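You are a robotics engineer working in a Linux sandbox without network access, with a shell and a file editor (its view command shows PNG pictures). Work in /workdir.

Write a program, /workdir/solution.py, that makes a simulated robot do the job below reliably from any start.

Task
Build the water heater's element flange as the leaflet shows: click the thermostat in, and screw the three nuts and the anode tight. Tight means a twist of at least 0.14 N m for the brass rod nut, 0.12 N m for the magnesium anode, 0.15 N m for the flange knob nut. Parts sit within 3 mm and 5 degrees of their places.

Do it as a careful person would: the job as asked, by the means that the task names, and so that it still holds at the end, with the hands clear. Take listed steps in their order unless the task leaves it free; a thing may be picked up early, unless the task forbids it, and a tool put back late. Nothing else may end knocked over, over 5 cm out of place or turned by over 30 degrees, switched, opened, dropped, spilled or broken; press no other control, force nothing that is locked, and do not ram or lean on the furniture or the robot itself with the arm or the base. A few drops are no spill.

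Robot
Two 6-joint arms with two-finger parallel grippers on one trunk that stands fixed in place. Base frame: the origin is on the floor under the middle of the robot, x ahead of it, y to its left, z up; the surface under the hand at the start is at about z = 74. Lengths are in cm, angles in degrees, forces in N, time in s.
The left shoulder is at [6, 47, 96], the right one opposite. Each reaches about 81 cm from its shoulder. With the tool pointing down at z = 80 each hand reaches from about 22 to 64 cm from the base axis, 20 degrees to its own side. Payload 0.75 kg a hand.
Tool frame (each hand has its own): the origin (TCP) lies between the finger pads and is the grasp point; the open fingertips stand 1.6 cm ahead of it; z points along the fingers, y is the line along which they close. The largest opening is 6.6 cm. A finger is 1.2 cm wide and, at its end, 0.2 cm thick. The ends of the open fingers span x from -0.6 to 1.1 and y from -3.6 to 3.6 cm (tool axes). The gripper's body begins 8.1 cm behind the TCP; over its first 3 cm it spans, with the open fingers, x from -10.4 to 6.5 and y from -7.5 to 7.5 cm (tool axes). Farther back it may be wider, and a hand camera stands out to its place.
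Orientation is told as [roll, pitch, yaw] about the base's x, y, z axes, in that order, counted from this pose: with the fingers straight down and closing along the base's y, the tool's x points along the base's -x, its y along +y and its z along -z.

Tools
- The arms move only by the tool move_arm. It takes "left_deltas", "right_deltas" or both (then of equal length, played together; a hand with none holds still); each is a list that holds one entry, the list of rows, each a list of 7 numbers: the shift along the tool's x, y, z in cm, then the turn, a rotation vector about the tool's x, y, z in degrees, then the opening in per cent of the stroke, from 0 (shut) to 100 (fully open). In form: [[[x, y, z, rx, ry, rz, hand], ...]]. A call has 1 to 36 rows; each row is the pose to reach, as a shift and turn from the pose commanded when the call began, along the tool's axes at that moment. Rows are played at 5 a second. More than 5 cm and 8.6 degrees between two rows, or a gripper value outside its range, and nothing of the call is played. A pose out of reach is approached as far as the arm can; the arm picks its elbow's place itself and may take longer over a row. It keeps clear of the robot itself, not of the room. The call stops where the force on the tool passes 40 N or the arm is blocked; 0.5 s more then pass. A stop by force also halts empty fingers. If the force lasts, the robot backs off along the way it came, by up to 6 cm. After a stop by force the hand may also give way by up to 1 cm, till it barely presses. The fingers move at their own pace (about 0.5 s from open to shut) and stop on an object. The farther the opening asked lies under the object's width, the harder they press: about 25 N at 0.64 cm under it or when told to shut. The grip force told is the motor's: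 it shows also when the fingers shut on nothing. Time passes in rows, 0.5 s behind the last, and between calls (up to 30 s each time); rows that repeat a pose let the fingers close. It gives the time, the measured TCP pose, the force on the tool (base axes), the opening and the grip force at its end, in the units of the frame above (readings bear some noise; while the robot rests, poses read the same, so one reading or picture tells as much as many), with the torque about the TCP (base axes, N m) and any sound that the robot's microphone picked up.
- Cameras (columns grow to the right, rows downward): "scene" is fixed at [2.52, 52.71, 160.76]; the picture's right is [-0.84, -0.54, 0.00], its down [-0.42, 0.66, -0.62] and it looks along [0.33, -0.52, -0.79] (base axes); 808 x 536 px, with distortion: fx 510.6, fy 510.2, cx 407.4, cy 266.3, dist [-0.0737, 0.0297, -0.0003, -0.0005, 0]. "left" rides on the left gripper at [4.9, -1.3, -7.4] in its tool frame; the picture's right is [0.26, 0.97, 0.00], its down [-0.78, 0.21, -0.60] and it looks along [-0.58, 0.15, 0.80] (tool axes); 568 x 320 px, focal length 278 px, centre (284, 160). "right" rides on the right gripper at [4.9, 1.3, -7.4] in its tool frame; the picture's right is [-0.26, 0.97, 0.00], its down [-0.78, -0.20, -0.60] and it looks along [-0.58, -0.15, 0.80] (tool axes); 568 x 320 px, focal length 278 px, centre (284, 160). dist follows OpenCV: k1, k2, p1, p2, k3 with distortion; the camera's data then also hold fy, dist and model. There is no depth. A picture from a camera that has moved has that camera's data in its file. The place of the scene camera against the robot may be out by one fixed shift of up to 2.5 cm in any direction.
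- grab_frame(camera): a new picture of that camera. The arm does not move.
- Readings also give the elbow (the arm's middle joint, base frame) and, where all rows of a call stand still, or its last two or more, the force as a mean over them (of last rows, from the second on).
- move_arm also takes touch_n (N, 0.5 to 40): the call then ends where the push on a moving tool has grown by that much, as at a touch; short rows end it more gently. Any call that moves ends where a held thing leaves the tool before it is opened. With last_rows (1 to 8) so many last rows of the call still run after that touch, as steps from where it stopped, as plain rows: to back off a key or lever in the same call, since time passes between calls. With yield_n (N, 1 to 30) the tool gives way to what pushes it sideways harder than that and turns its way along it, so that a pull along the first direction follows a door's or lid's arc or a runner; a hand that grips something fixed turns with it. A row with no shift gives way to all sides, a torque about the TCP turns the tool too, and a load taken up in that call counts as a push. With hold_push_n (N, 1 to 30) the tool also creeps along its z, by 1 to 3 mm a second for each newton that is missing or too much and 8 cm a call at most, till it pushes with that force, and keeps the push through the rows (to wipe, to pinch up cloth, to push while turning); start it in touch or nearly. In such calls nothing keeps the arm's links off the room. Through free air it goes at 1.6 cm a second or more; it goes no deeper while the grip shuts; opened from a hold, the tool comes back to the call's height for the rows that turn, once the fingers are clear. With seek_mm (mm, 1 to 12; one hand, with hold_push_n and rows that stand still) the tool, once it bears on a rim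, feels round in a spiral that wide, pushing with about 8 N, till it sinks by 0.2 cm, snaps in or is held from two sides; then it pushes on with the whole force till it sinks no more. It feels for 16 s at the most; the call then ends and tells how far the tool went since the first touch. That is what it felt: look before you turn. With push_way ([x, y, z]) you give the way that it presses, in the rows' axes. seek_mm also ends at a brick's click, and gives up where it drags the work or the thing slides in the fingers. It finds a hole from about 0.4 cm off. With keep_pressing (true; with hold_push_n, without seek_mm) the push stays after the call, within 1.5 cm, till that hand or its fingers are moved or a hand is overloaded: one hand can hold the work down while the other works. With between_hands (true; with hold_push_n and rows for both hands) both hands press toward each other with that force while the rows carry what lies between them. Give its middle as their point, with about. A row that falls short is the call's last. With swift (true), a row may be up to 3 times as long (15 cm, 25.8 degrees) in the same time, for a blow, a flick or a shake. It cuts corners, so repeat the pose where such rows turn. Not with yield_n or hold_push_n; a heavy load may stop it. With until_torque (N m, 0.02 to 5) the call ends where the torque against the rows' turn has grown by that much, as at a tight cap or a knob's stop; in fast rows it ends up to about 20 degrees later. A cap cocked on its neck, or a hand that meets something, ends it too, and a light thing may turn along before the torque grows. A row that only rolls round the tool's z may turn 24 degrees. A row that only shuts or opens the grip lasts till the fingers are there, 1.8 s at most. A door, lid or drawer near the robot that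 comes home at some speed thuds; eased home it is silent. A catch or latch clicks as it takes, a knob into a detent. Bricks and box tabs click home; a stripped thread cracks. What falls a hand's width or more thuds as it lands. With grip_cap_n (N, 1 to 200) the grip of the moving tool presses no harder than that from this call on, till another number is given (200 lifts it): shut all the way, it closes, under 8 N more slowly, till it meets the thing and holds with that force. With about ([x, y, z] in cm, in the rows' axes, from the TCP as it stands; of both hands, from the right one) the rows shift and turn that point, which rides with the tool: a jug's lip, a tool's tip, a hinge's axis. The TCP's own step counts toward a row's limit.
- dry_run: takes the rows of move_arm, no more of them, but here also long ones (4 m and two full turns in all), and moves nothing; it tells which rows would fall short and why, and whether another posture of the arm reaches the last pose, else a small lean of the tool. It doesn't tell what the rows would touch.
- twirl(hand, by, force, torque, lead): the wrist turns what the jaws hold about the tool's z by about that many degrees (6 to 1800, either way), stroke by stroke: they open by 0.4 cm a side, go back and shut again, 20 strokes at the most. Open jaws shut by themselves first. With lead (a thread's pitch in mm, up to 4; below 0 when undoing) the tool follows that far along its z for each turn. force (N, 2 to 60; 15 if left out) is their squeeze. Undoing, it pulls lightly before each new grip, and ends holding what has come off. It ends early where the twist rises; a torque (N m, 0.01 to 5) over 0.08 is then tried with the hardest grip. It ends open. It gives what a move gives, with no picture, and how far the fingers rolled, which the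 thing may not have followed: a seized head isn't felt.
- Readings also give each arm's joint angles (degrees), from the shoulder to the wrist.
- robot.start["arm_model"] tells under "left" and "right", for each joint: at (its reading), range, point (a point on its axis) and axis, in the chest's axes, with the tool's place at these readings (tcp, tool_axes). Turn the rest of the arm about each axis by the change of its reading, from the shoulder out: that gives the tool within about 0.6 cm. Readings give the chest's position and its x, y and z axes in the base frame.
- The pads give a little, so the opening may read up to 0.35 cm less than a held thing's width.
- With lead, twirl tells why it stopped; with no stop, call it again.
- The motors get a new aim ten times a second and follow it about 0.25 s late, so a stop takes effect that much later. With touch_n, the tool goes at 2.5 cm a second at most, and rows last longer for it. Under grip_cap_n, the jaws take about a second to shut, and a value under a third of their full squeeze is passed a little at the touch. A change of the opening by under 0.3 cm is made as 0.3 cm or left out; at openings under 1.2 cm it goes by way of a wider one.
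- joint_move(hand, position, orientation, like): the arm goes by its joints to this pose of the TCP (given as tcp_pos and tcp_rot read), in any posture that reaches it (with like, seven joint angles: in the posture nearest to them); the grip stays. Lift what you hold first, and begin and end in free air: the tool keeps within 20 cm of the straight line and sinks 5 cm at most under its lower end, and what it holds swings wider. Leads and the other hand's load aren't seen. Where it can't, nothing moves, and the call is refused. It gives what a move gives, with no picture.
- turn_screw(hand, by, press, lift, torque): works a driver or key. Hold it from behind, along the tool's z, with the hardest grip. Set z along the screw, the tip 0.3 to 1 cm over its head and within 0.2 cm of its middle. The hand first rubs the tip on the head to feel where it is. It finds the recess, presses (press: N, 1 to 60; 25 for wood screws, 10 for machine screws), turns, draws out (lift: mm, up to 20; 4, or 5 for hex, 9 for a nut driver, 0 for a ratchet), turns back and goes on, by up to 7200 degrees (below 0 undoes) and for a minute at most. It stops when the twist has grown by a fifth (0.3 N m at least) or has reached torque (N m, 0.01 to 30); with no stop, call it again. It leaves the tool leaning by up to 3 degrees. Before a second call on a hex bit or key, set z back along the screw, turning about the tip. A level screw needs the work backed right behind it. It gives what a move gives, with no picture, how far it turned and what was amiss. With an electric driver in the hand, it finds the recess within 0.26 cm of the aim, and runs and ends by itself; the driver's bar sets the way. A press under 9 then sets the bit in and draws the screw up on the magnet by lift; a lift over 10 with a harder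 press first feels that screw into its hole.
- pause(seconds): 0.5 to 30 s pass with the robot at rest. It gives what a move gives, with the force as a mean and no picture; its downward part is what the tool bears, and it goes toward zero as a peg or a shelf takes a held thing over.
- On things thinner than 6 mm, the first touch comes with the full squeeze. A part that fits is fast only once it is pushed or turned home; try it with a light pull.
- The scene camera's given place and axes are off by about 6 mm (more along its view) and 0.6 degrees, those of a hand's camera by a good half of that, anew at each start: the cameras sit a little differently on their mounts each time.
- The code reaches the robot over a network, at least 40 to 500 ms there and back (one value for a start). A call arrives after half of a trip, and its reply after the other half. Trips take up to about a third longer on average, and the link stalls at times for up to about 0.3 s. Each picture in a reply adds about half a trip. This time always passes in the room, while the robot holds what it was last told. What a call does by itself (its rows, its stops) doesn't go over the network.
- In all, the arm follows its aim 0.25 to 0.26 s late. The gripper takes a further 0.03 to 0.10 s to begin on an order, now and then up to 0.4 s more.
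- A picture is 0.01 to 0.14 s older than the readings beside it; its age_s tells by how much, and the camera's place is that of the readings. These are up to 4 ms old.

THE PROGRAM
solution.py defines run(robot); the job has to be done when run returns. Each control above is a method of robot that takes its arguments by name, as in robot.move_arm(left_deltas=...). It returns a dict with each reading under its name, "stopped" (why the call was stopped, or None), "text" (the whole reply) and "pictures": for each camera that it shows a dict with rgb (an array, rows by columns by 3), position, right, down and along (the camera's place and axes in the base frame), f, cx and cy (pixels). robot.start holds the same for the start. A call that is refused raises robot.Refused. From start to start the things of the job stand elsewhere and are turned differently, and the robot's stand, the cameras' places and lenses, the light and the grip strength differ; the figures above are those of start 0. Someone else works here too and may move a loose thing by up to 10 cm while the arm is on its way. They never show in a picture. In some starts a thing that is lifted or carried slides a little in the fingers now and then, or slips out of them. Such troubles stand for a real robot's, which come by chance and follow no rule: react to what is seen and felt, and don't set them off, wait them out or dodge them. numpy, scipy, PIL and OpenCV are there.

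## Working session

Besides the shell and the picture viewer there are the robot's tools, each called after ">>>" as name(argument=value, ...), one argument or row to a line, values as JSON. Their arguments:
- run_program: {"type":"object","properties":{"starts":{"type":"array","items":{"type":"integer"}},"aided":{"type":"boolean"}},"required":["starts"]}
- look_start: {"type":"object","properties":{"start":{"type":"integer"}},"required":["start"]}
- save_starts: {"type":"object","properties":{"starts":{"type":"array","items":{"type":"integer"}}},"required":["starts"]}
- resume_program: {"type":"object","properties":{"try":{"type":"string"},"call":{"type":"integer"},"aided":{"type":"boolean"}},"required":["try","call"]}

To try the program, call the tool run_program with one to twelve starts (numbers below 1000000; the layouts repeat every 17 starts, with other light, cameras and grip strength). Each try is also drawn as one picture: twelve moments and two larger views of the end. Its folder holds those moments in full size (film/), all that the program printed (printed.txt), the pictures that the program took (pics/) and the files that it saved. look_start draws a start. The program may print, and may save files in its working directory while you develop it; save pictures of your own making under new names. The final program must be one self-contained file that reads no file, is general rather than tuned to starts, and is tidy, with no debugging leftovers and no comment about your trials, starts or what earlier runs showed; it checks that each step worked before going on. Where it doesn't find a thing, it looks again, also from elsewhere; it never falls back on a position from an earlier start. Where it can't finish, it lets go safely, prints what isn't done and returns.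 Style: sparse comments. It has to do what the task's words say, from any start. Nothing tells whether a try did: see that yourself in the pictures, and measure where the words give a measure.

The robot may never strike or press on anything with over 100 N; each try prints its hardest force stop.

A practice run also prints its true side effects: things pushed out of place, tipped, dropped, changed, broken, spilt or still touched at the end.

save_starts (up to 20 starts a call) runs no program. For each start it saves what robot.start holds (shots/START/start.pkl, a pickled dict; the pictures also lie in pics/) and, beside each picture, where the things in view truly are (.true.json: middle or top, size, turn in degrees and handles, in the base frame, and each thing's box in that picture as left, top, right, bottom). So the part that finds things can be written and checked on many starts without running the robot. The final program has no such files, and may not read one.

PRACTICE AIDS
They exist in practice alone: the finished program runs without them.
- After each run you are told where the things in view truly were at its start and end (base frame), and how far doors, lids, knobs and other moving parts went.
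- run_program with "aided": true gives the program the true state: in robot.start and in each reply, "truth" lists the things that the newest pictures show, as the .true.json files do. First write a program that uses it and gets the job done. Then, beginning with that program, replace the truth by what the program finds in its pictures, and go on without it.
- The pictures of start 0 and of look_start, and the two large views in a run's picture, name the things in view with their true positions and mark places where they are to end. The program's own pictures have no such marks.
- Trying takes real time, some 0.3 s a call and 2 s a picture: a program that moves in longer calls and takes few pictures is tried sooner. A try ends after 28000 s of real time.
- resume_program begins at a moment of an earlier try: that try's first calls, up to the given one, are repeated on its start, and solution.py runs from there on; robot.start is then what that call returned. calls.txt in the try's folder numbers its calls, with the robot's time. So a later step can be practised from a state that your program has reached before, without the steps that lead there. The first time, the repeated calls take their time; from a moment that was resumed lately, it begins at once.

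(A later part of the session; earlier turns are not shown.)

```bash
cd /workdir && cat src/20_fit* src/25_hand* src/30_parts*
```

```text
# ---------------------------------------------------------------- fitting models to pictures

# Colour mixes that rise toward the inside of a thing; "any" takes every edge.
TONES = {"dark": (-0.33, -0.34, -0.33), "light": (0.33, 0.34, 0.33), "red": (0.9, -1.1, 0.0),
         "blue": (-0.7, -0.3, 1.25), "brass": (0.7, 0.5, -1.6), "any": None}


class Solid:
    """An upright cylinder (r), box (r a pair) or regular prism (sides) of a model."""

    def __init__(self, x, y, z0, z1, r, tone="any", rims="top bottom side", sides=0, phase=0.0, hole=False):
        self.centre, self.z0, self.z1, self.r = vec(x, y), z0, z1, r
        self.tone, self.rims, self.hole = tone, rims.split(), hole
        self.round = np.isscalar(r) and not sides
        if np.isscalar(r):
            a = np.radians(phase) + np.arange(sides or 20) * 2 * np.pi / (sides or 20)
            self.corners = self.centre + r * np.c_[np.cos(a), np.sin(a)]
        else:
            self.corners = self.centre + vec(*r) * [(1, 1), (-1, 1), (-1, -1), (1, -1)]
        run = np.roll(self.corners, -1, 0) - self.corners
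        self.normals = unit(np.c_[run[:, 1], -run[:, 0], 0 * run[:, 0]])
        reach = (self.normals[:, :2] * self.corners).sum(1)
        self.planes = np.r_[np.c_[self.normals, 0.03 - reach], [[0, 0, 1, 0.03 - z1], [0, 0, -1, z0 + 0.03]]]

    def outline(self, eye, gap):
        """Rows of point, tangent, outward direction and rim number of the outline seen from eye."""
        if self.round:
            n = int(np.clip(2 * np.pi * self.r / gap, 10, 120))
            a = np.arange(n) * 2 * np.pi / n
            out = np.c_[np.cos(a), np.sin(a), 0 * a]
            ring = self.centre + self.r * out[:, :2]
            to_eye = eye[:2] - self.centre
            half = np.arccos(min(1.0, self.r / max(np.linalg.norm(to_eye), 1e-6)))
            a = np.arctan2(to_eye[1], to_eye[0]) + vec(-half, half) if half else vec()
            post_out = np.c_[np.cos(a), np.sin(a), 0 * a]
            posts = self.centre + self.r * post_out[:, :2]
        else:
            ring, out = [], []
            for a, b, normal in zip(self.corners, np.roll(self.corners, -1, 0), self.normals):
                n = max(1, int(np.linalg.norm(b - a) / gap))
                ring += list(a + (b - a) * (np.arange(n)[:, None] + 1) / (n + 1))
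                out += [normal] * n
            ring, out = np.array(ring), np.array(out)
            facing = ((eye[:2] - self.corners) * self.normals[:, :2]).sum(1) > 0
            edge = facing != np.roll(facing, 1)
            posts, post_out = self.corners[edge], unit(self.normals + np.roll(self.normals, 1, 0))[edge]
        front = ((eye[:2] - ring) * out[:, :2]).sum(1) > 0
        along = np.cross(UP, out)
        parts = [np.zeros((0, 10))]
        for number, name, z, up in ((0, "top", self.z1, 1), (1, "bottom", self.z0, -1)):
            face_seen = (eye[2] - z) * up > 0
            if self.hole:
                use, outward = np.full(len(ring), face_seen), out
            else:
                use, outward = front != face_seen, out + up * UP
                if name == "top" and "face" in self.rims and face_seen:
                    use, outward = use | front, out
            if name in self.rims:
                parts.append(np.c_[ring, np.full(len(ring), z), along, outward, np.full(len(ring), number)][use])
        if "side" in self.rims and not self.hole:
            n = max(1, int((self.z1 - self.z0) / gap))
            z = self.z0 + (self.z1 - self.z0) * (np.arange(n) + 1) / (n + 1)
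            for post, outward in zip(posts, post_out):
                parts.append(np.c_[np.tile(post, (n, 1)), z, np.tile(np.r_[UP, outward, 2], (n, 1))])
        return np.concatenate(parts)


def crossed(planes, eye, points):
    """Which sight lines from eye to points pass through the convex body with these planes."""
    a = planes[:, :3] @ eye + planes[:, 3]
    slope = (points - eye) @ planes[:, :3].T
    t = -a / np.where(np.abs(slope) < 1e-9, 1e-9, slope)
    enter = np.where(slope <= -1e-9, t, 0).max(1)
    leave = np.where(slope > -1e-9, t, 1).min(1)
    return np.maximum(enter, 0) < np.minimum(leave, 1)


class Node:
    """A camera or thing whose pose is refined; with a parent it rides on that node."""

    def __init__(self, pose, sigma=None, parent=None, solids=(), screens=()):
        self.local, self.parent, self.solids = pose, parent, solids
        self.prior = pose
        self.info = self.cov = None
        if sigma is not None:
            sigma = np.asarray(sigma, float)
            self.info = np.linalg.inv(sigma) if sigma.ndim == 2 else np.diag(sigma ** -2.0)
        self.screens = [s.planes for s in solids if not s.hole] + list(screens)

    @property
    def pose(self):
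        return self.parent.pose @ self.local if self.parent else self.local

    @property
    def chain(self):
        return ([self] if self.info is not None else []) + (self.parent.chain if self.parent else [])

    def local_of(self, pose):
        return self.parent.pose.inv @ pose if self.parent else pose

    def nudge(self, step):
        self.local = self.local_of(self.pose.nudged(step))

    def strain(self):
        return (self.parent.pose @ self.prior if self.parent else self.prior).step_to(self.pose)


def camera_pose(picture):
    axes = np.c_[picture["right"], picture["down"], picture["along"]]
    return Pose(picture["position"], Rotation.from_matrix(axes).as_matrix())


class View:
    def __init__(self, picture, node):
        self.node, self.rgb, self.screens, self.arm = node, np.asarray(picture["rgb"]), [], None
        self.focal = vec(picture["f"], picture.get("fy", picture["f"]))
        self.middle = vec(picture["cx"], picture["cy"]) - 0.5
        self.dist = np.asarray(picture.get("dist", np.zeros(5)), float)
        self.size = vec(*self.rgb.shape[1::-1])
        smooth = cv2.GaussianBlur(self.rgb.astype(np.float32), (0, 0), 0.7)
        self.smooth = smooth * (130.0 / max(np.percentile(smooth[::4, ::4, 1], 70), 40.0))

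    def project(self, points):
        c = self.node.pose.inv(points)
        u = c[..., :2] / np.maximum(c[..., 2:], 0.05)
        r2 = np.minimum((u ** 2).sum(-1, keepdims=True), 2.0)
        return u * (1 + self.dist[0] * r2 + self.dist[1] * r2 ** 2) * self.focal + self.middle

    def ray(self, pixels):
        u = d = (np.asarray(pixels, float) - self.middle) / self.focal
        for _ in range(5):
            r2 = (u ** 2).sum(-1, keepdims=True)
            u = d / (1 + self.dist[0] * r2 + self.dist[1] * r2 ** 2)
        return unit(np.concatenate([u, np.ones_like(u[..., :1])], -1)) @ self.node.pose.R.T

    def on_level(self, pixels, z):
        ray, eye = self.ray(pixels), self.node.pose.p
        return eye + ray * (z - eye[2]) / np.minimum(ray[..., 2:], -0.02)

    def sample(self, pixels, image=None):
        flat = pixels.reshape(len(pixels), -1, 2).astype(np.float32)
        values = cv2.remap(self.smooth if image is None else image, flat, None, cv2.INTER_LINEAR,
                           borderMode=cv2.BORDER_REPLICATE)
        return values.reshape(pixels.shape[:-1] + values.shape[2:])

    def sees(self, points, nodes, border=4):
        pixels, pose = self.project(points), self.node.pose
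        seen = ((pixels > border) & (pixels < self.size - 1 - border)).all(1) & (pose.inv(points)[:, 2] > 1)
        for node in nodes:
            if node.screens and seen.any():
                back = node.pose.inv
                eye, local = back(pose.p), back(points[seen])
                seen[seen] = ~np.any([crossed(planes, eye, local) for planes in node.screens], 0)
        return seen


class Edges:
    """The model edges that one view should show."""

    def __init__(self, view, things, screens, spacing=4.0):
        eye, rows = view.node.pose.p, [np.zeros((0, 13))]
        for i, thing in enumerate(things):
            pose = thing.pose
            local_eye = pose.inv(eye)
            for j, solid in enumerate(thing.solids):
                if solid.rims:
                    far = np.linalg.norm(local_eye - np.r_[solid.centre, np.clip(local_eye[2], solid.z0, solid.z1)])
                    o = solid.outline(local_eye, max(far, 6.0) * spacing / view.focal[0])
                    labels = np.tile([i, j, list(TONES).index(solid.tone)], (len(o), 1))
                    rows.append(np.c_[pose(o[:, :3]), o[:, 3:6] @ pose.R.T, o[:, 6:9] @ pose.R.T, o[:, 9], labels])
        rows = np.concatenate(rows)
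        rows = rows[view.sees(rows[:, :3], [*things, *screens, *view.screens])]
        self.view, self.things, self.points, self.outward = view, things, rows[:, :3], rows[:, 6:9]
        self.rim, self.thing, self.solid, self.tone = rows[:, 9:].T.astype(int)
        self.pixels = view.project(self.points)
        self.along = unit(view.project(self.points + 0.01 * rows[:, 3:6]) - self.pixels)
        normal = self.along[:, ::-1] * [1, -1]
        side = ((view.project(self.points + 0.01 * self.outward) - self.pixels) * normal).sum(1)
        self.normal = normal * np.where(side < 0, -1, 1)[:, None]

    def response(self, drop):
        """Edge strength from the fall in colour toward the outside, per sample and its tone."""
        strength = np.linalg.norm(drop, axis=-1) * 0.58
        for number, mix in enumerate(TONES.values()):
            if mix:
                strength[self.tone == number] = drop[self.tone == number] @ np.float32(mix)
        return strength

    def match(self, reach):
        """Finds the best edge within reach pixels along each normal."""
        self.offset = self.strength = np.zeros(len(self.pixels))
        if not len(self.pixels):
            return self
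        s = np.arange(-reach - 1.5, reach + 1.75, 0.5)
        line = self.pixels[:, None] + self.normal[:, None] * s[:, None]
        profile = sum(self.view.sample(line + self.along[:, None] * t) for t in (-1.3, 0, 1.3)) / 3
        r, s = self.response(profile[:, :-2] - profile[:, 2:]), s[1:-1]
        peak = (r[:, 1:-1] >= r[:, :-2]) & (r[:, 1:-1] > r[:, 2:]) & (r[:, 1:-1] > 0)
        value = np.where(peak, r[:, 1:-1] / (np.abs(r[:, 1:-1]) + 6) * np.exp(-(s[1:-1] / (reach + 0.5)) ** 2), 0)
        k, i = value.argmax(1) + 1, np.arange(len(r))
        a, b, c = r[i, k - 1], r[i, k], r[i, k + 1]
        self.offset = s[k] + 0.5 * np.clip(0.5 * (c - a) / np.maximum(2 * b - a - c, 1e-6), -0.5, 0.5)
        self.strength = np.where(value.max(1) > 0, b * b / (b * b + 16), 0)
        return self

    def jacobian(self, nodes):
        """How each sample moves along its normal with the shift and turn of each node."""
        grad = np.stack([((self.view.project(self.points + 0.002 * e) - self.pixels) * self.normal).sum(1) / 0.002
                         for e in np.eye(3)], 1)
        J = np.zeros((len(grad), 6 * len(nodes)))
        for k, node in enumerate(nodes):
            sign = vec(*[node in thing.chain for thing in self.things])[self.thing] - (node in self.view.node.chain)
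            lever = np.radians(np.cross(self.points - node.pose.p, grad))
            J[:, 6 * k:6 * k + 6] = np.c_[grad, lever] * sign[:, None]
        return J

    def support(self):
        """Count of the samples that lie on an edge, and of all; holes tell most and count double."""
        weight = 1 + vec(*[self.things[i].solids[j].hole for i, j in zip(self.thing, self.solid)])
        return vec(weight @ (self.strength * (np.abs(self.offset) < 1.1)), weight.sum())

    def best_shift(self, reach, rolls=(0,), mask=None):
        """The shift and roll of the samples in the picture that puts most of them on edges."""
        view, use = self.view, np.ones(len(self.pixels), bool) if mask is None else mask
        if use.sum() < 6:
            return np.zeros(2), 0.0, 0.0
        soft = cv2.GaussianBlur(view.smooth, (0, 0), 1.0)
        gx, gy = cv2.Sobel(soft, -1, 1, 0, scale=0.125), cv2.Sobel(soft, -1, 0, 1, scale=0.125)
        steps = np.arange(-reach, reach + 0.1, 2.0 if reach > 14 else 1.0)
        shifts = np.stack(np.meshgrid(steps, steps), -1).reshape(-1, 2)
        centre, best = self.pixels[use].mean(0), (-1.0, None, None)
        for roll in rolls:
            spin = rot_z(roll)[:2, :2]
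            at = ((self.pixels - centre) @ spin.T + centre)[:, None] + shifts
            normal = (self.normal @ spin.T).astype(np.float32)[:, None, None]
            dx, dy = view.sample(at, gx), view.sample(at, gy)
            r = self.response(-dx * normal[..., 0] - dy * normal[..., 1])
            r = np.maximum(r - 0.6 * np.linalg.norm(dx * normal[..., 1] - dy * normal[..., 0], axis=-1), 0)
            score = (r / (r + 3))[use].mean(0) * (1 - 0.15 * (shifts ** 2).sum(1) / reach ** 2)
            if score.max() > best[0]:
                best = (score.max(), shifts[score.argmax()], roll)
        return best[1], best[2], best[0]


def swing_camera(view, things, screens, reach, rolls=(0,)):
    """Turns the camera so that the things' outlines fall roughly on their edges."""
    edges = Edges(view, things, screens, 7.0)
    shift, roll, score = edges.best_shift(reach, rolls)
    if score:
        centre = edges.pixels.mean(0)
        goal = (edges.pixels - centre) @ rot_z(roll)[:2, :2].T + centre + shift
        swing = Rotation.align_vectors(view.ray(edges.pixels), view.ray(goal))[0]
        view.node.nudge(np.r_[0, 0, 0, swing.as_rotvec(degrees=True)])
    return score


def refine(views, things, screens=(), reaches=(6, 4, 3, 2, 2)):
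    """Moves all free nodes till the outlines lie on the pictures' edges; gives count and share of those found."""
    nodes = list(dict.fromkeys(n for owner in [v.node for v in views] + list(things) for n in owner.chain))
    for reach in reaches:
        found = [Edges(view, things, screens).match(reach) for view in views]
        J = np.concatenate([e.jacobian(nodes) for e in found])
        offset, strength = np.concatenate([e.offset for e in found]), np.concatenate([e.strength for e in found])
        prior = np.zeros((J.shape[1],) * 2)
        for k, node in enumerate(nodes):
            prior[6 * k:6 * k + 6, 6 * k:6 * k + 6] = node.info
        pull, step = prior @ np.concatenate([node.strain() for node in nodes]), np.zeros(J.shape[1])
        for scale in vec(0.8, 0.5, 0.35, 0.25, 0.25) * reach:
            weight = 0.7 * strength / (1 + ((offset - J @ step) / scale) ** 2) ** 2
            H = J.T @ (J * weight[:, None]) + prior
            step = np.linalg.solve(H, J.T @ (weight * offset) - pull)
        cov = np.linalg.inv(H)
        for k in sorted(range(len(nodes)), key=lambda k: -len(nodes[k].chain)):
            nodes[k].nudge(step[6 * k:6 * k + 6])
            nodes[k].cov = cov[6 * k:6 * k + 6, 6 * k:6 * k + 6]
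    refine.found = [Edges(view, things, screens).match(2) for view in views]
    hits, count = sum(edges.support() for edges in refine.found)
    return hits, hits / max(count, 1)


# ---------------------------------------------------------------- the shape of the hand

# Cross sections of a finger in the tool frame: z, then its span in x and in y from the opening.
FINGER = np.array([(1.7, -0.2, 0.8, 0.0, 0.2), (-1.3, -1.25, 1.4, 0.25, 1.5), (-3.2, -1.9, 2.2, 0.4, 2.3),
                   (-5.6, -2.8, 2.9, 0.5, 2.7), (-8.0, -2.2, 2.2, 0.0, 2.7)])
BODY_BOXES = (((-2.2, 2.2), (-7.5, 7.5), (-10.6, -8.1)), ((-10.4, -2), (-2.2, 2.2), (-14.5, -9.3)),
              ((-3.5, 3), (-3.2, 3.2), (-24, -10)))


class FingerEdge:
    """A straight edge of a finger; it stands in for a solid when the camera is fitted to its hand."""
    tone, rims, hole, centre, z0, z1 = "dark", ["top"], True, vec(0, 0), 0, 0

    def __init__(self, a, b, outward):
        self.a, self.b, self.outward = a, b, outward

    def outline(self, eye, gap):
        n = int(np.linalg.norm(self.b - self.a) / gap)
        points = self.a + (self.b - self.a) * np.linspace(0.15, 0.85, n)[:, None]
        return np.c_[points, np.tile(np.r_[unit(self.b - self.a), self.outward, 0], (n, 1))]


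def finger_edges(opening):
    edges = []
    for flip in (vec(1, 1, 1), vec(1, -1, 1)):
        a, b = vec(-0.21, opening / 2 + 0.03, 1.625) * flip, vec(0.79, opening / 2 + 0.07, 1.71) * flip
        edges += [FingerEdge(a, b, UP), FingerEdge(a, a + vec(-1.05, 0.285, -3) * flip, vec(-1, -1, 0) * flip),
                  FingerEdge(b, b + vec(0.47, 1.19, -2.5) * flip, vec(1, 1, 0) * flip)]
    return edges


def finger_corners(sections, opening, side):
    return [(x, side * (opening / 2 + y), z) for z, x0, x1, y0, y1 in sections for x in (x0, x1) for y in (y0, y1)]


def hand_screens(opening):
    """Convex pieces of the hand that block a camera's sight."""
    pieces = [finger_corners(FINGER[k:k + 2], opening, side) for k in range(3) for side in (1, -1)]
    pieces += [list(itertools.product(*box)) for box in BODY_BOXES]
    return [np.unique(ConvexHull(p).equations.round(4), axis=0) - [0, 0, 0, 0.1] for p in pieces]


def hand_balls(opening, sign):
    """Balls (x, y, z, radius) that fill the hand, fine at the fingertips."""
    balls = []
    for z in (1.6, 1.1, 0.6, 0.0, -0.7, -1.5, -2.4, -3.4, -4.5, -5.6, -7.0):
        x0, x1, y0, y1 = (np.interp(-z, -FINGER[:, 0], column) for column in FINGER.T[1:])
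        r = (y1 - y0) / 2
        for x in np.linspace(x0 + 0.8 * r, x1 - 0.8 * r, 3 if z > -1 else 4):
            balls += [(x, side * (opening / 2 + y0 + r), z, r) for side in (1, -1)]
    balls += [(x, y, -9.3, 1.5) for x in (-1.0, 1.0) for y in np.linspace(-6.4, 6.4, 8)]
    balls += [(-2.3, y, -9.6, 1.3) for y in np.linspace(-4.4, 4.4, 6)]
    balls += [(x, y, z, 1.4) for x, z in ((-4.8, -12.3), (-7.4, -11.9), (-9.3, -11), (-9.7, -12.6), (-7.5, -13.4)) for y in (-0.9, 0.9)]
    balls += [(-0.3, 0, z, 3.2) for z in np.arange(-12, -23, -2.5)]
    return np.array(balls + [(5.8, 1.5 * sign, -8.6, 1.4), (3.6, 1.2 * sign, -9, 0.8)])


def fit_mount(arm, pictures):
    """Finds where the camera truly sits from the open fingers in its pictures; tells whether it did."""
    hand, fits = Node(Pose(), solids=finger_edges(arm.opening)), []
    for depth in (0, -0.5, 0.5, -1, 1):
        camera = Node(arm.told_mount, [0.3, 0.3, 0.6, 0.3, 0.3, 0.3])
        camera.nudge(np.r_[depth * camera.pose.R[:, 2], 0, 0, 0])
        views = [View(picture, camera) for picture in pictures]
        for view in views:
            view.smooth = np.clip(view.smooth, 30, 70) * 2
        fits.append((refine(views, [hand], reaches=(22, 16, 10, 6, 4, 3, 2))[1], camera.pose))
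    share, pose = max(fits, key=lambda fit: fit[0])
    arm.mount = pose if share > 0.7 else arm.told_mount
    return share > 0.7


# ---------------------------------------------------------------- the parts

# The frame of the work has its origin under the middle of the carrier, on the board.
BOARD_HEIGHT, TABLE = 74.9, -0.9
ROD, SOCKET, BOSS, STUDS = vec(0, 1.2), vec(-3.4, -2.0), vec(1.2, -3.1), (vec(0, 7), vec(0, -7))
PEDESTAL_TOP, ROD_TOP, SOCKET_TOP, SHOULDER_TOP, STUD_TOP = 3.6, 17.8, 1.5, 3.5, 5.4
BLOCK_HEIGHT, GASKET_SEAT, CUP_TOP = 2.6, 3.75, 4.5


def post(x, y, r, z0, z1, ring=0.0):
    return (x, y, 0, 0, ring, r, z0, z1)


def slab(x0, x1, y0, y1, z0, z1):
    return ((x0 + x1) / 2, (y0 + y1) / 2, (x1 - x0) / 2, (y1 - y0) / 2, 0, 0, z0, z1)


BOARD = vec(*slab(-21, 15, -45, 45, -9, 0))


def bulk_gap(bulk, balls):
    """Distance of each ball from the nearest of some posts, rings and slabs."""
    d = np.abs(balls[:, None, :2] - bulk[:, :2]) - bulk[:, 2:4]
    a = np.linalg.norm(np.maximum(d, 0), axis=-1) + np.minimum(d.max(-1), 0)
    a = np.where(bulk[:, 4] > 0, np.abs(a - bulk[:, 4]), a) - bulk[:, 5]
    b = np.maximum(bulk[:, 6] - balls[:, 2:3], balls[:, 2:3] - bulk[:, 7])
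    return (np.hypot(np.maximum(a, 0), np.maximum(b, 0)) + np.minimum(np.maximum(a, b), 0)).min(1) - balls[:, 3]


FACE = "top bottom side face"
# For each kind: the solids whose edges show, and the bulk that takes up room.
SHAPES = {
    "carrier": ([Solid(0, 0, 0, 0.76, (6, 9), "dark"), Solid(*ROD, 1, 3.4, 2.41, "light", FACE),
                 Solid(*ROD, 3.6, 17.6, 0.276, "any", "top side"),
                 *[Solid(*s, 1, 3.5, 0.8, "any", "side", 6) for s in STUDS],
                 *[Solid(*s, 3.5, 5.2, 0.27, "any", "top side") for s in STUDS],
                 Solid(*SOCKET, 1, 1.48, (1.3, 1.59), "light", "top face"),
                 Solid(*SOCKET, 1, 1.48, (0.99, 1.3), "dark", "top", hole=True)],
                [slab(-6, 6, -9, 9, 0, 1), post(*ROD, 2.45, 1, PEDESTAL_TOP), post(*ROD, 0.3, 1, ROD_TOP),
                 post(*SOCKET, 2, 1, 1.5), *[post(*s, 0.8, 1, 3.5) for s in STUDS],
                 *[post(*s, 0.3, 1, STUD_TOP) for s in STUDS]]),
    "block": ([Solid(0, 0, 0.1, 2.45, 2.3), Solid(0, 0, 0, BLOCK_HEIGHT, 0.4, "dark", "top bottom", hole=True)],
              [post(0, 0, 2.3, 0, BLOCK_HEIGHT)]),
    "nut": ([Solid(0, 0, 0.37, 1.33, 1.15, "brass"), Solid(0, 0, 0, 0.35, 0.83, "brass", "bottom side"),
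             Solid(0, 0, 0, 1.45, 0.28, "dark", "top bottom", hole=True)],
            [post(0, 0, 1.25, 0, 1.4)]),
    "knob": ([Solid(0, 0, 0.37, 2.33, 1.2, "red"), Solid(0, 0, 0, 0.3, 0.86, "brass"),
              Solid(0, 0, 2.3, 2.42, 0.65, "brass", "top face"), Solid(0, 0, 0, 2.45, 0.4, "dark", "top bottom", hole=True)],
             [post(0, 0, 1.3, 0, 2.4)]),
    "thermostat": ([Solid(0, 0, 0, 2.15, (0.98, 1.28), "red"), Solid(0, 0, 2.2, 12.4, 0.24, "red", "top side")],
                   [slab(-1, 1, -1.3, 1.3, 0, 2.2), post(0, 0, 0.25, 2.2, 12.5)]),
    "tray": ([Solid(0, 0, 0, 0.63, (1.74, 2.03), "any", FACE)], [slab(-1.75, 1.75, -2.05, 2.05, 0, 0.65)]),
    "flange": ([Solid(0, 0, 0.05, 0.25, 8.17, "blue"), Solid(0, 0, 0.3, 1.18, 4.53, "any", "top face"),
                Solid(*ROD, 1.2, 15.3, 2.64, "any", "top side"), Solid(*SOCKET, 1.2, 10.8, 0.54, "any", "side"),
                Solid(*BOSS, 1.2, 2.3, 0.815, "light", "top face", 6), Solid(*BOSS, 1.2, 2.3, 0.41, "dark", "top", hole=True),
                *[Solid(*s, 0, 0.25, 0.45, "any", "top", hole=True) for s in STUDS]],
               [post(0, 0, 8.15, 0, 0.25), post(0, 0, 4.6, 0, 1.2), post(*ROD, 2.65, 0, 15.6), post(*SOCKET, 0.55, 0, 11.4),
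                post(*BOSS, 0.82, 0, 2.3)]),
    "gasket": ([Solid(0, 0, 0, 1.2, 5.58, "dark")], [post(0, 0, 0.47, 0, 1.2, ring=5.13)]),
    "anode": ([Solid(0, 0, 1.0, 18.3, 1.05, "any", "bottom side"), Solid(0, 0, 18.2, 18.33, 1.05, "light", "top face"),
               Solid(0, 0, 18.2, 18.5, 0.9, "any", ""), Solid(0, 0, 0.05, 1.0, 0.33, "dark", "bottom side")],
              [post(0, 0, 1.05, 0, 18.5)]),
    "cup": ([Solid(0, 0, 0, 4.4, 2.3, "any", FACE)], [post(0, 0, 0.6, 0, CUP_TOP, ring=1.8)]),
}


class Part(Node):
    def __init__(self, kind, pose, parent=None):
        solids, bulk = SHAPES[kind]
        super().__init__(pose, parent=parent, solids=solids)
        self.kind, self.bulk = kind, np.array(bulk, float)
        self.seated = self.datum = False
        self.trust, self.distance = 0.0, np.inf  # how well and from how far it was last seen
        self.height = self.bulk[:, 7].max()
        self.radius = (np.linalg.norm(np.abs(self.bulk[:, :2]) + self.bulk[:, 2:4], axis=1) + self.bulk[:, 4:6].sum(1)).max()
        rings = []
        for x, y, hx, hy, ring, r, z0, z1 in self.bulk:
            reach = np.hypot(hx, hy) + ring + r
            a = np.linspace(0, 2 * np.pi, int(6 + 3 * reach), endpoint=False)
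            for z in np.linspace(z0, z1, int(2 + (z1 - z0) / 3)):
                rings.append(np.c_[x + reach * np.cos(a), y + reach * np.sin(a), 0 * a + z])
        self.skin = np.concatenate(rings)

    def put(self, pose, parent=None):
        self.parent = parent
        self.local = self.prior = self.local_of(pose)

    @property
    def middle(self):
        return self.pose([0, 0, self.height / 2])

    def balls(self, pose, girth=1.0):
        return np.c_[pose(self.skin * [girth, girth, 1]), np.zeros(len(self.skin))]

    def gap(self, balls):
        gaps = np.full(len(balls), 9.0)
        near = np.linalg.norm(balls[:, :3] - self.middle, axis=1) < np.hypot(self.radius, self.height / 2) + 4 + balls[:, 3]
        gaps[near] = bulk_gap(self.bulk, np.c_[self.pose.inv(balls[near, :3]), balls[near, 3]])
        return gaps

    def clashes(self, other):
        return other.gap(self.balls(self.pose.shifted(0.3 * UP), 0.6)).min() < -0.1
```

```bash
cd /workdir && cat src/40_cell* src/50_grasp*
```

```text
# ---------------------------------------------------------------- the work cell

REST = vec(-10, -40, 135, 0, 80, 0)
CLEAR_SIGHT = vec(-0.69, -0.12, 0.71)  # from the right camera, just past the fingertips


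def moved(balls, pose):
    return np.c_[pose(balls[:, :3]), balls[:, 3]]


class Cell:
    """Both arms and all that stands round them: moves clear of things and looks at them."""

    def __init__(self, robot):
        self.robot, self.arms = robot, [Arm(robot, side) for side in SIDES]
        self.carrier = Part("carrier", Pose())
        self.carrier.seated = self.carrier.datum = True
        self.parts = [self.carrier]
        self.mishaps, self.leaflet_span = [], [-32, 32]
        # One Kalman filter holds the errors of both arms and the carrier's shift and turn.
        self.errors = np.zeros(39)
        self.doubt = np.diag(np.r_[self.arms[0].spread, self.arms[1].spread, 2.5, 2.5, 2] ** 2)
        self.set_origin(Pose([48, 0, BOARD_HEIGHT]))

    def calibrate(self, errors):
        base = self.origin.nudged(np.r_[errors[36:38], 0, 0, 0, errors[38]])
        for arm, own in zip(self.arms, (errors[:18], errors[18:36])):
            arm.base = base
            arm.calibrate(own)

    def loosen(self, shift):
        """The carrier stands free and may have crept."""
        self.doubt[36:, 36:] += np.diag(vec(shift, shift, 6 * shift) ** 2)

    def set_origin(self, origin):
        self.origin = origin
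        self.calibrate(self.errors)
        self.furnish()

    def furnish(self):
        front = self.origin.inv([0, 0, 0])[0]
        table = slab(-30, 60, -80, 80, -9, TABLE)
        platform = slab(front - 40, front + 17.7, -70, 70, 2.5, 8.5)
        leaflet = [slab(17.5 + 0.3 * z, 40, *self.leaflet_span, z, z + 6) for z in range(-1, 26, 6)]
        walls = [slab(-60, 60, 66, 80, -9, 90), slab(-60, 60, -80, -66, -9, 90)]
        self.room = np.array([BOARD, table, platform, *leaflet, *walls])
        self.platform = Node(Pose(), solids=[Solid(*platform[:2], *platform[6:], platform[2:4])])

    def loose(self, kind=None):
        return [part for part in self.parts if not part.seated and not part.parent and kind in (None, part.kind)]

    def with_riders(self, part):
        return [part] + [other for other in self.parts if other.parent is part]

    def besides(self, things):
        return [part for part in self.parts if part not in things]

    def mishaps_near(self, part):
        return sum(np.linalg.norm(place - part.middle) < 3 for place in self.mishaps)

    def other(self, arm):
        return self.arms[arm is self.arms[0]]

    def arm_balls(self, arm, q, hand):
        _, elbow, wrist, tool = arm.links(q + arm.errors[:6])
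        limbs = np.r_[np.linspace(elbow / 3, elbow, 4), np.linspace(elbow, wrist, 8)[1:]]
        return moved(np.r_[moved(hand, tool), np.c_[limbs, np.full(len(limbs), 3.6)]], arm.stand)

    def gaps(self, arm, path, opening=None, ignore=(), loaded=True):
        """For each joint position, the distance of each ball of the arm (and its load) from the things."""
        hand = hand_balls(arm.grip if opening is None else opening, arm.sign)
        if loaded and arm.held:
            hand = np.r_[arm.held.balls(arm.held.local), hand]
        balls = np.concatenate([self.arm_balls(arm, q, hand) for q in path])
        gaps = bulk_gap(self.room, balls)
        for part in self.parts:
            if part is not arm.held and part not in ignore:
                gaps = np.minimum(gaps, part.gap(balls))
        return gaps.reshape(len(path), -1)

    def apart(self, arm, path, theirs=None):
        """For each joint position, the distance from the other arm at all of its positions."""
        other = self.other(arm)
        hand, their_hand = hand_balls(FULL_OPENING, arm.sign)[::2], hand_balls(FULL_OPENING, other.sign)[::2]
        mine = np.concatenate([self.arm_balls(arm, q, hand) for q in path])
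        theirs = np.concatenate([self.arm_balls(other, q, their_hand) for q in theirs or [other.aim]])
        return ((cdist(mine[:, :3], theirs[:, :3]) - theirs[:, 3]).min(1) - mine[:, 3]).reshape(len(path), -1).min(1) - 2

    def is_free(self, arm, a, b, margin):
        """Whether the way from a to b keeps a margin from all things, as far as its ends allow."""
        n = int(np.abs(b - a).max() / 2.2) + 3
        path, gain = np.linspace(a, b, n), 0.15 * margin * np.arange(n)[:, None]
        gaps = np.c_[self.gaps(arm, path), self.apart(arm, path)]
        ends = np.minimum(gaps[0] + gain, gaps[-1] + gain[::-1])
        return (gaps >= np.minimum(ends - 0.2 * np.abs(ends) - 0.1, margin)).all()

    def route(self, arm, goal, margin=2.0):
        """Corners of a way to a joint position, over or round whatever is there."""
        def detours(q):
            tool = arm.tool_at(q)
            poses = [tool.shifted(h * UP - back * tool.R[:, 2]) for h, back in ((5, 0), (2, 6), (12, 0), (12, 7), (22, 2), (24, 9))]
            found = [np.clip(arm.solve(pose), JOINT_LOW, JOINT_HIGH) for pose in poses]
            return [q] + [v for v in found if np.abs(v - q).max() < 75 and self.gaps(arm, [v]).min() > 0.75 * margin]

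        if self.is_free(arm, arm.aim, goal, margin):
            return [goal]
        outs = [v for v in detours(arm.aim) if self.is_free(arm, arm.aim, v, margin)]
        ins = [v for v in detours(goal) if self.is_free(arm, v, goal, margin)]
        middles = [[], *[[v] for v in (REST, (REST + goal) / 2 - [0, 15, 0, 0, 0, 0], REST + [35, 0, -20, 0, 10, 0])]]
        routes = [[arm.aim, a, *m, b, goal] for a in outs for b in ins for m in middles[:1 if arm.held else 4]]
        routes.sort(key=lambda r: np.linalg.norm(np.diff(r, axis=0) * [1, 1, 1, 0.3, 0.3, 0.2], axis=1).sum())
        for route in routes:
            if all(self.is_free(arm, a, b, margin) for a, b in zip(route[1:-2], route[2:-1])):
                return [q for a, b in zip(route[:-2], route[1:-1]) if np.abs(b - a).max() > 0.01 for q in (b, b)] + [goal]

    def make_way(self, arm, path):
        other = self.other(arm)
        if not other.held and self.apart(arm, path).min() < 1.5:
            self.travel(other, REST)

    def travel(self, arm, goal, grip=None):
        other = self.other(arm)
        if goal is not REST:
            self.make_way(arm, [goal])
        route = self.route(arm, goal)
        if route is None and goal is not REST and not other.held:
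            self.travel(other, REST)
            route = self.route(arm, goal)
        route = route or self.route(arm, goal, 0.7)
        if route is None:
            raise Trouble(f"no free way for the {arm.side} arm")
        if np.abs(goal - arm.aim).max() > 0.01:
            arm.play(route, pace=2.5 if arm.held else 3.5)
        if grip not in (None, arm.grip) and not arm.held:
            arm.squeeze(grip)

    def view_pose(self, arm, point, heading, tilt, distance):
        R = tool_turn(heading, tilt)
        return Pose(point - R @ (unit(CLEAR_SIGHT * [1, arm.sign, 1]) * distance + arm.eye.p), R)

    def hand_node(self, arm):
        return Node(arm.tool, screens=hand_screens(arm.opening))

    def snap(self, arm):
        """A picture with its camera placed by the arm's model."""
        picture = self.robot.grab_frame(camera=arm.side)["pictures"][arm.side]
        arm.read_camera(picture)
        view = View(picture, Node(arm.tool @ arm.eye))
        view.arm, view.q, view.opening = arm, arm.q, arm.opening
        view.screens = [Node(arm.eye.inv, parent=view.node, screens=hand_screens(arm.opening)), self.hand_node(self.other(arm))]
        return view

    def camera_model(self, view):
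        """Pose of the view's camera by the arm's model, and its change with each of the arm's errors."""
        arm, J = view.arm, np.zeros((6, 39))
        pose = arm.tool_at(view.q) @ arm.eye
        for k in [*(np.arange(18) + 18 * self.arms.index(arm)), 36, 37, 38]:
            self.calibrate(self.errors + 0.01 * np.eye(39)[k])
            J[:, k] = pose.step_to(arm.tool_at(view.q) @ arm.eye) / 0.01
        self.calibrate(self.errors)
        return pose, J

    def learn_from(self, view, reach=0):
        """Fits the camera to the seated parts and takes the result into the arm's model."""
        pose, J = self.camera_model(view)
        spread = J @ self.doubt @ J.T + np.diag(vec(0.035, 0.035, 0.035, 0.1, 0.1, 0.1) ** 2)
        node, things = view.node, [part for part in self.parts if part.datum]
        screens = self.besides(things)
        node.local, node.prior, node.info = pose, pose, np.linalg.inv(spread)
        if reach:
            swing_camera(view, things, screens, reach, (-4, 0, 4))
        hits, share = refine([view], things, screens, (10, 8, 6, 4, 3, 2) if reach else (5, 3, 2, 2))
        miss = pose.step_to(node.pose)
        locked = hits > (60 if reach else 20) and share > 0.55 and miss @ node.info @ miss < 60
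        if locked:
            gain = self.doubt @ J.T @ node.info
            self.doubt = self.doubt - gain @ (spread - node.cov) @ gain.T
            self.errors = self.errors + gain @ miss
            self.calibrate(self.errors)
        else:
            node.local = pose
        node.info = None
        view.score = hits, share, miss
        return locked

    def look(self, arm):
        view = self.snap(arm)
        if not self.learn_from(view):
            self.learn_from(view, 12)
        return view

    def fit(self, part, views, sigma, reaches=(10, 7, 5, 3, 2)):
        """Moves the part onto its outline in the views; gives count and share of the edges found."""
        lever, things = np.eye(6), self.with_riders(part)
        if part.parent:
            lever[:3, 3:] = np.radians(np.cross(part.pose.p - part.parent.tool(PAD), np.eye(3)))
        part.put(part.pose, part.parent)
        part.info = np.linalg.inv(lever @ np.diag(np.square(sigma)) @ lever.T)
        found = refine(views, things, self.besides(things), reaches)
        part.info = None
        return found

    def in_sight(self, arm, q, points, ignore):
        """The share of the points that the arm's camera would see from q."""
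        eye, hidden = (arm.tool_at(q) @ arm.eye).p, np.zeros(len(points), bool)
        for node in self.besides(ignore) + [self.platform, self.hand_node(self.other(arm))]:
            back = node.pose.inv
            hidden |= np.any([crossed(planes, back(eye), back(points)) for planes in node.screens], 0)
        return 1 - hidden.mean()

    def find_view(self, arm, part, pose, point, heading, tilt, distance, theirs=None):
        """Joint position near the wished view of a point from which the part, at a pose, shows well."""
        skin, best = pose(part.skin), (np.inf, None)
        reach = np.linalg.norm(skin - point, axis=1)
        marks = skin[reach <= max(np.median(reach), 7)]
        wishes = itertools.product((0, 12, -12, 25, -25, 40, -40, 60, -60), (0, 8, -8, 16, -16, 25, -25, 35, -35), (0, 2.5, 5, 9, 14))
        for cost, dh, dt, dd in sorted((abs(dh) / 12 + abs(dt) / 12 + dd / 2.5, dh, dt, dd) for dh, dt, dd in wishes):
            q = arm.solve(self.view_pose(arm, point, heading + dh, tilt + dt, distance + dd))
            if cost < best[0] and arm.slack(q) > 3 and self.gaps(arm, [q], FULL_OPENING).min() > 1.5:
                cost += 12 * (1 - self.in_sight(arm, q, marks, self.with_riders(part)))
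                if cost < best[0] and (not theirs or self.apart(arm, [q], theirs)[0] > 1.6):
                    best = cost, q
        if best[1] is None:
            raise Trouble(f"the {arm.side} camera cannot get a view of the {part.kind}")
        return best[1]


# ---------------------------------------------------------------- choosing grips

PAD = vec(0.3, 0, 1.0)  # the spot of the finger that is set on a part
HEADINGS = range(-180, 180, 10)
# For each kind: its width, the heights to hold it at and the tilts of the tool, the best first.
HOLDS = {"thermostat": (2.6, [1.8], (36, 30, 43, 50, 56)), "block": (4.6, [1.35, 2.0], (42, 35, 48, 53, 26, 15, 5)),
         "nut": (2.45, [1.15], (40, 32, 48, 55, 22, 10)), "knob": (2.55, [1.7, 2.2], (42, 34, 50, 57, 24, 10)),
         "flange": (5.3, [12.4], (82, 75, 90, 68, 60, 50, 35, 20, 5)), "gasket": (0.95, [1.35], (42, 48, 53, 35, 25)),
         "anode": (2.1, [17.2], (40, 48, 32, 56, 24))}
KEYED = ("thermostat", "flange")
ROLLERS = {"block": 1.3, "knob": 1.3, "nut": 0.85}  # what may lie on its side, with the middle of its rim


class Grip:
    """A way to hold a part: the tool's pose in the part's frame, and the part's width there."""

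    def __init__(self, heading, tilt, spot, width, cost):
        R = tool_turn(heading, tilt)
        self.pose = Pose(spot - R @ PAD, R)
        self.heading, self.tilt, self.width, self.cost = heading, tilt, width, cost
        self.opening = min(FULL_OPENING, width + (1.1 if width < 1.5 else 1.5))

    def holds(self, arm):
        return abs(arm.opening + 0.1 - self.width) < 0.45


@functools.lru_cache
def grips(kind):
    """Families of grips that differ in their heading alone."""
    width, heights, tilts = HOLDS[kind]
    axis, asides = ROD if kind == "flange" else vec(0, 0), (5.12, -5.12) if kind == "gasket" else (0,)
    headings, widths = ((0, 90, 180, -90), (2.6, 2, 2.6, 2)) if kind == "thermostat" else (HEADINGS, [width] * 36)
    holds = [(height, tilt, 0.06 * i + 0.03 * j) for i, height in enumerate(heights) for j, tilt in enumerate(tilts)]
    if kind in ROLLERS:
        holds += [(ROLLERS[kind], tilt, 0.25) for tilt in (70, 90, 110, 135)]
    skew = 0.12 * np.abs(np.sin(np.radians(headings))) * (kind == "flange")
    families = [[Grip(h, tilt, rot_z(h) @ [0, aside, height] + [*axis, 0], w, cost + extra) for h, w, extra in zip(headings, widths, skew)]
                for height, tilt, cost in holds for aside in asides]
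    if kind == "flange":
        flange, hand = Part(kind, Pose()), hand_balls(FULL_OPENING, 1)
        families = [[grip for grip in family if min(flange.gap(moved(hand, tool)).min() for tool in (grip.pose, backed(grip.pose))) > 0.45]
                    for family in families]
    return [family for family in families if family]


def backed(tool):
    return tool.shifted(0.8 * UP - 3.5 * tool.R[:, 2])


def roominess(cell, arm, part, poses, opening):
    """About 1 where the hand has room and reach to spare at all the poses, below 0 where it has none."""
    path = np.array([arm.solve(pose) for pose in poses])
    slack = arm.slack(path)
    if slack < 0 or np.abs(np.diff(path, axis=0)).max(initial=0) > 60:
        return -1.0
    gaps = cell.gaps(arm, path, opening, [part], loaded=False)
    hand = hand_balls(opening, arm.sign)
    wanted = np.full(gaps.shape[1], 1.5)
    wanted[:len(hand)] = np.clip(0.15 + 0.11 * (np.linalg.norm(hand[:, :3] - [0, 0, 1.7], axis=1) - opening / 2), 0.25, 1.2)
    # Under a load, the friction of a nearly straight arm reads as a force that stops it.
    bent = (path[:, 2].min() - 50) / 30 if part.kind == "flange" else 1.0
    return min((gaps / wanted).min() * 1.3 - 0.3, 0.4 + slack / 30, bent, 1.0) - np.abs(path[0, 3::2]).sum() / 1500


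class Access:
    """How well each grip serves to lift a part by rise from a pose, or to lower it there."""

    def __init__(self, cell, part, pose, rise=None):
        self.cell, self.part, self.pose, self.known = cell, part, pose, {}
        self.rise = rise or (6.5 if part.kind == "anode" else 3.0)

    def rate(self, arm, grip):
        tool = self.pose @ grip.pose
        poses = [backed(tool), tool, tool.shifted(self.rise / 2 * UP), tool.shifted(self.rise * UP)]
        # The anode's pose tells by its yaw from where to hold it, so that the other hand's camera can see it.
        askew = abs(grip.heading) / 150 * (self.part.kind == "anode")
        return roominess(self.cell, arm, self.part, poses, grip.opening) - grip.cost - askew

    def ratings(self, arm, family):
        if (arm, family[0]) not in self.known:
            self.known[arm, family[0]] = vec(*[self.rate(arm, grip) for grip in family])
        return self.known[arm, family[0]]


def steadiness(arm, grip, start, end):
    """Above 1 where a part stays about upright as the joints run from one pose to the other."""
    a, b = (arm.solve(access.pose.shifted(access.rise * UP) @ grip.pose) for access in (start, end))
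    return 1.3 - max((arm.tool_at(q) @ grip.pose.inv).lean for q in np.linspace(a, b, 7)) / 20


class Plan:
    """The best arm and grip to carry a part from one pose to another."""

    def __init__(self, start, end, least=0.0):
        self.score, self.part, self.start, self.arm, self.entry = least, start.part, start, None, 0.0
        for arm, family in itertools.product(start.cell.arms, grips(self.part.kind)):
            if 1 - family[0].cost <= self.score or any(access.ratings(arm, family).max() <= self.score
                                                       for access in sorted((start, end), key=lambda a: -len(a.known))):
                continue
            takes, puts = start.ratings(arm, family), end.ratings(arm, family)
            if self.part.kind == "flange":
                takes = vec(*[min(take, steadiness(arm, grip, start, end)) if min(take, put) > self.score else -1
                              for grip, take, put in zip(family, takes, puts)])
            i = j = np.minimum(takes, puts).argmax()
            if self.part.kind not in KEYED:
                i, j = takes.argmax(), puts.argmax()
            if min(takes[i], puts[j]) > self.score:
                self.score, self.arm, self.grip = min(takes[i], puts[j]), arm, family[i]
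                self.goal = end.pose @ Pose(R=rot_z(family[j].heading - family[i].heading))


def free_places(cell, part, goal):
    """Places on the board with room round them, those that lie best between the part and its goal first."""
    others, places, chosen = cell.besides([part]), [], []
    for x, y in itertools.product(np.arange(-18 + part.radius, 13 - part.radius, 2), np.arange(-36, 37, 2)):
        balls = part.balls(Pose([x, y, 0]))
        room = min(other.gap(balls).min() for other in others)
        if room > 1.5 and not any(Part(part.kind, Pose([x, y, 0])).clashes(other) for other in others):
            detour = np.hypot(x - part.middle[0], y - part.middle[1]) + 1.5 * np.hypot(x - goal.p[0], y - goal.p[1])
            places.append((detour + x - 4 * min(room, 5), x, y))
    for _, x, y in sorted(places):
        if all(np.hypot(x - u, y - v) > 5 for u, v, _ in chosen):
            chosen.append(vec(x, y, 0))
    return chosen[:12]


def stopover(cell, start, end, least):
    """A move to a place on the board from which the part has a better way to its goal, or None."""
    part, best = start.part, None
    turns = [rot_z(yaw) for yaw in range(0, 360, 30)]
    if part.kind not in KEYED:
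        turns = turns[:1] + [R @ rot_y(90) for R in turns if part.pose.lean > 60]
    for place in free_places(cell, part, end.pose):
        for R in turns:
            middle = Access(cell, part, resting(part, place, R))
            first = Plan(start, middle, least)
            second = first.arm and Plan(middle, end, least)
            if second and second.arm:
                best, least = first, min(first.score, second.score)
        if least > 0.55:
            break
    return best
```

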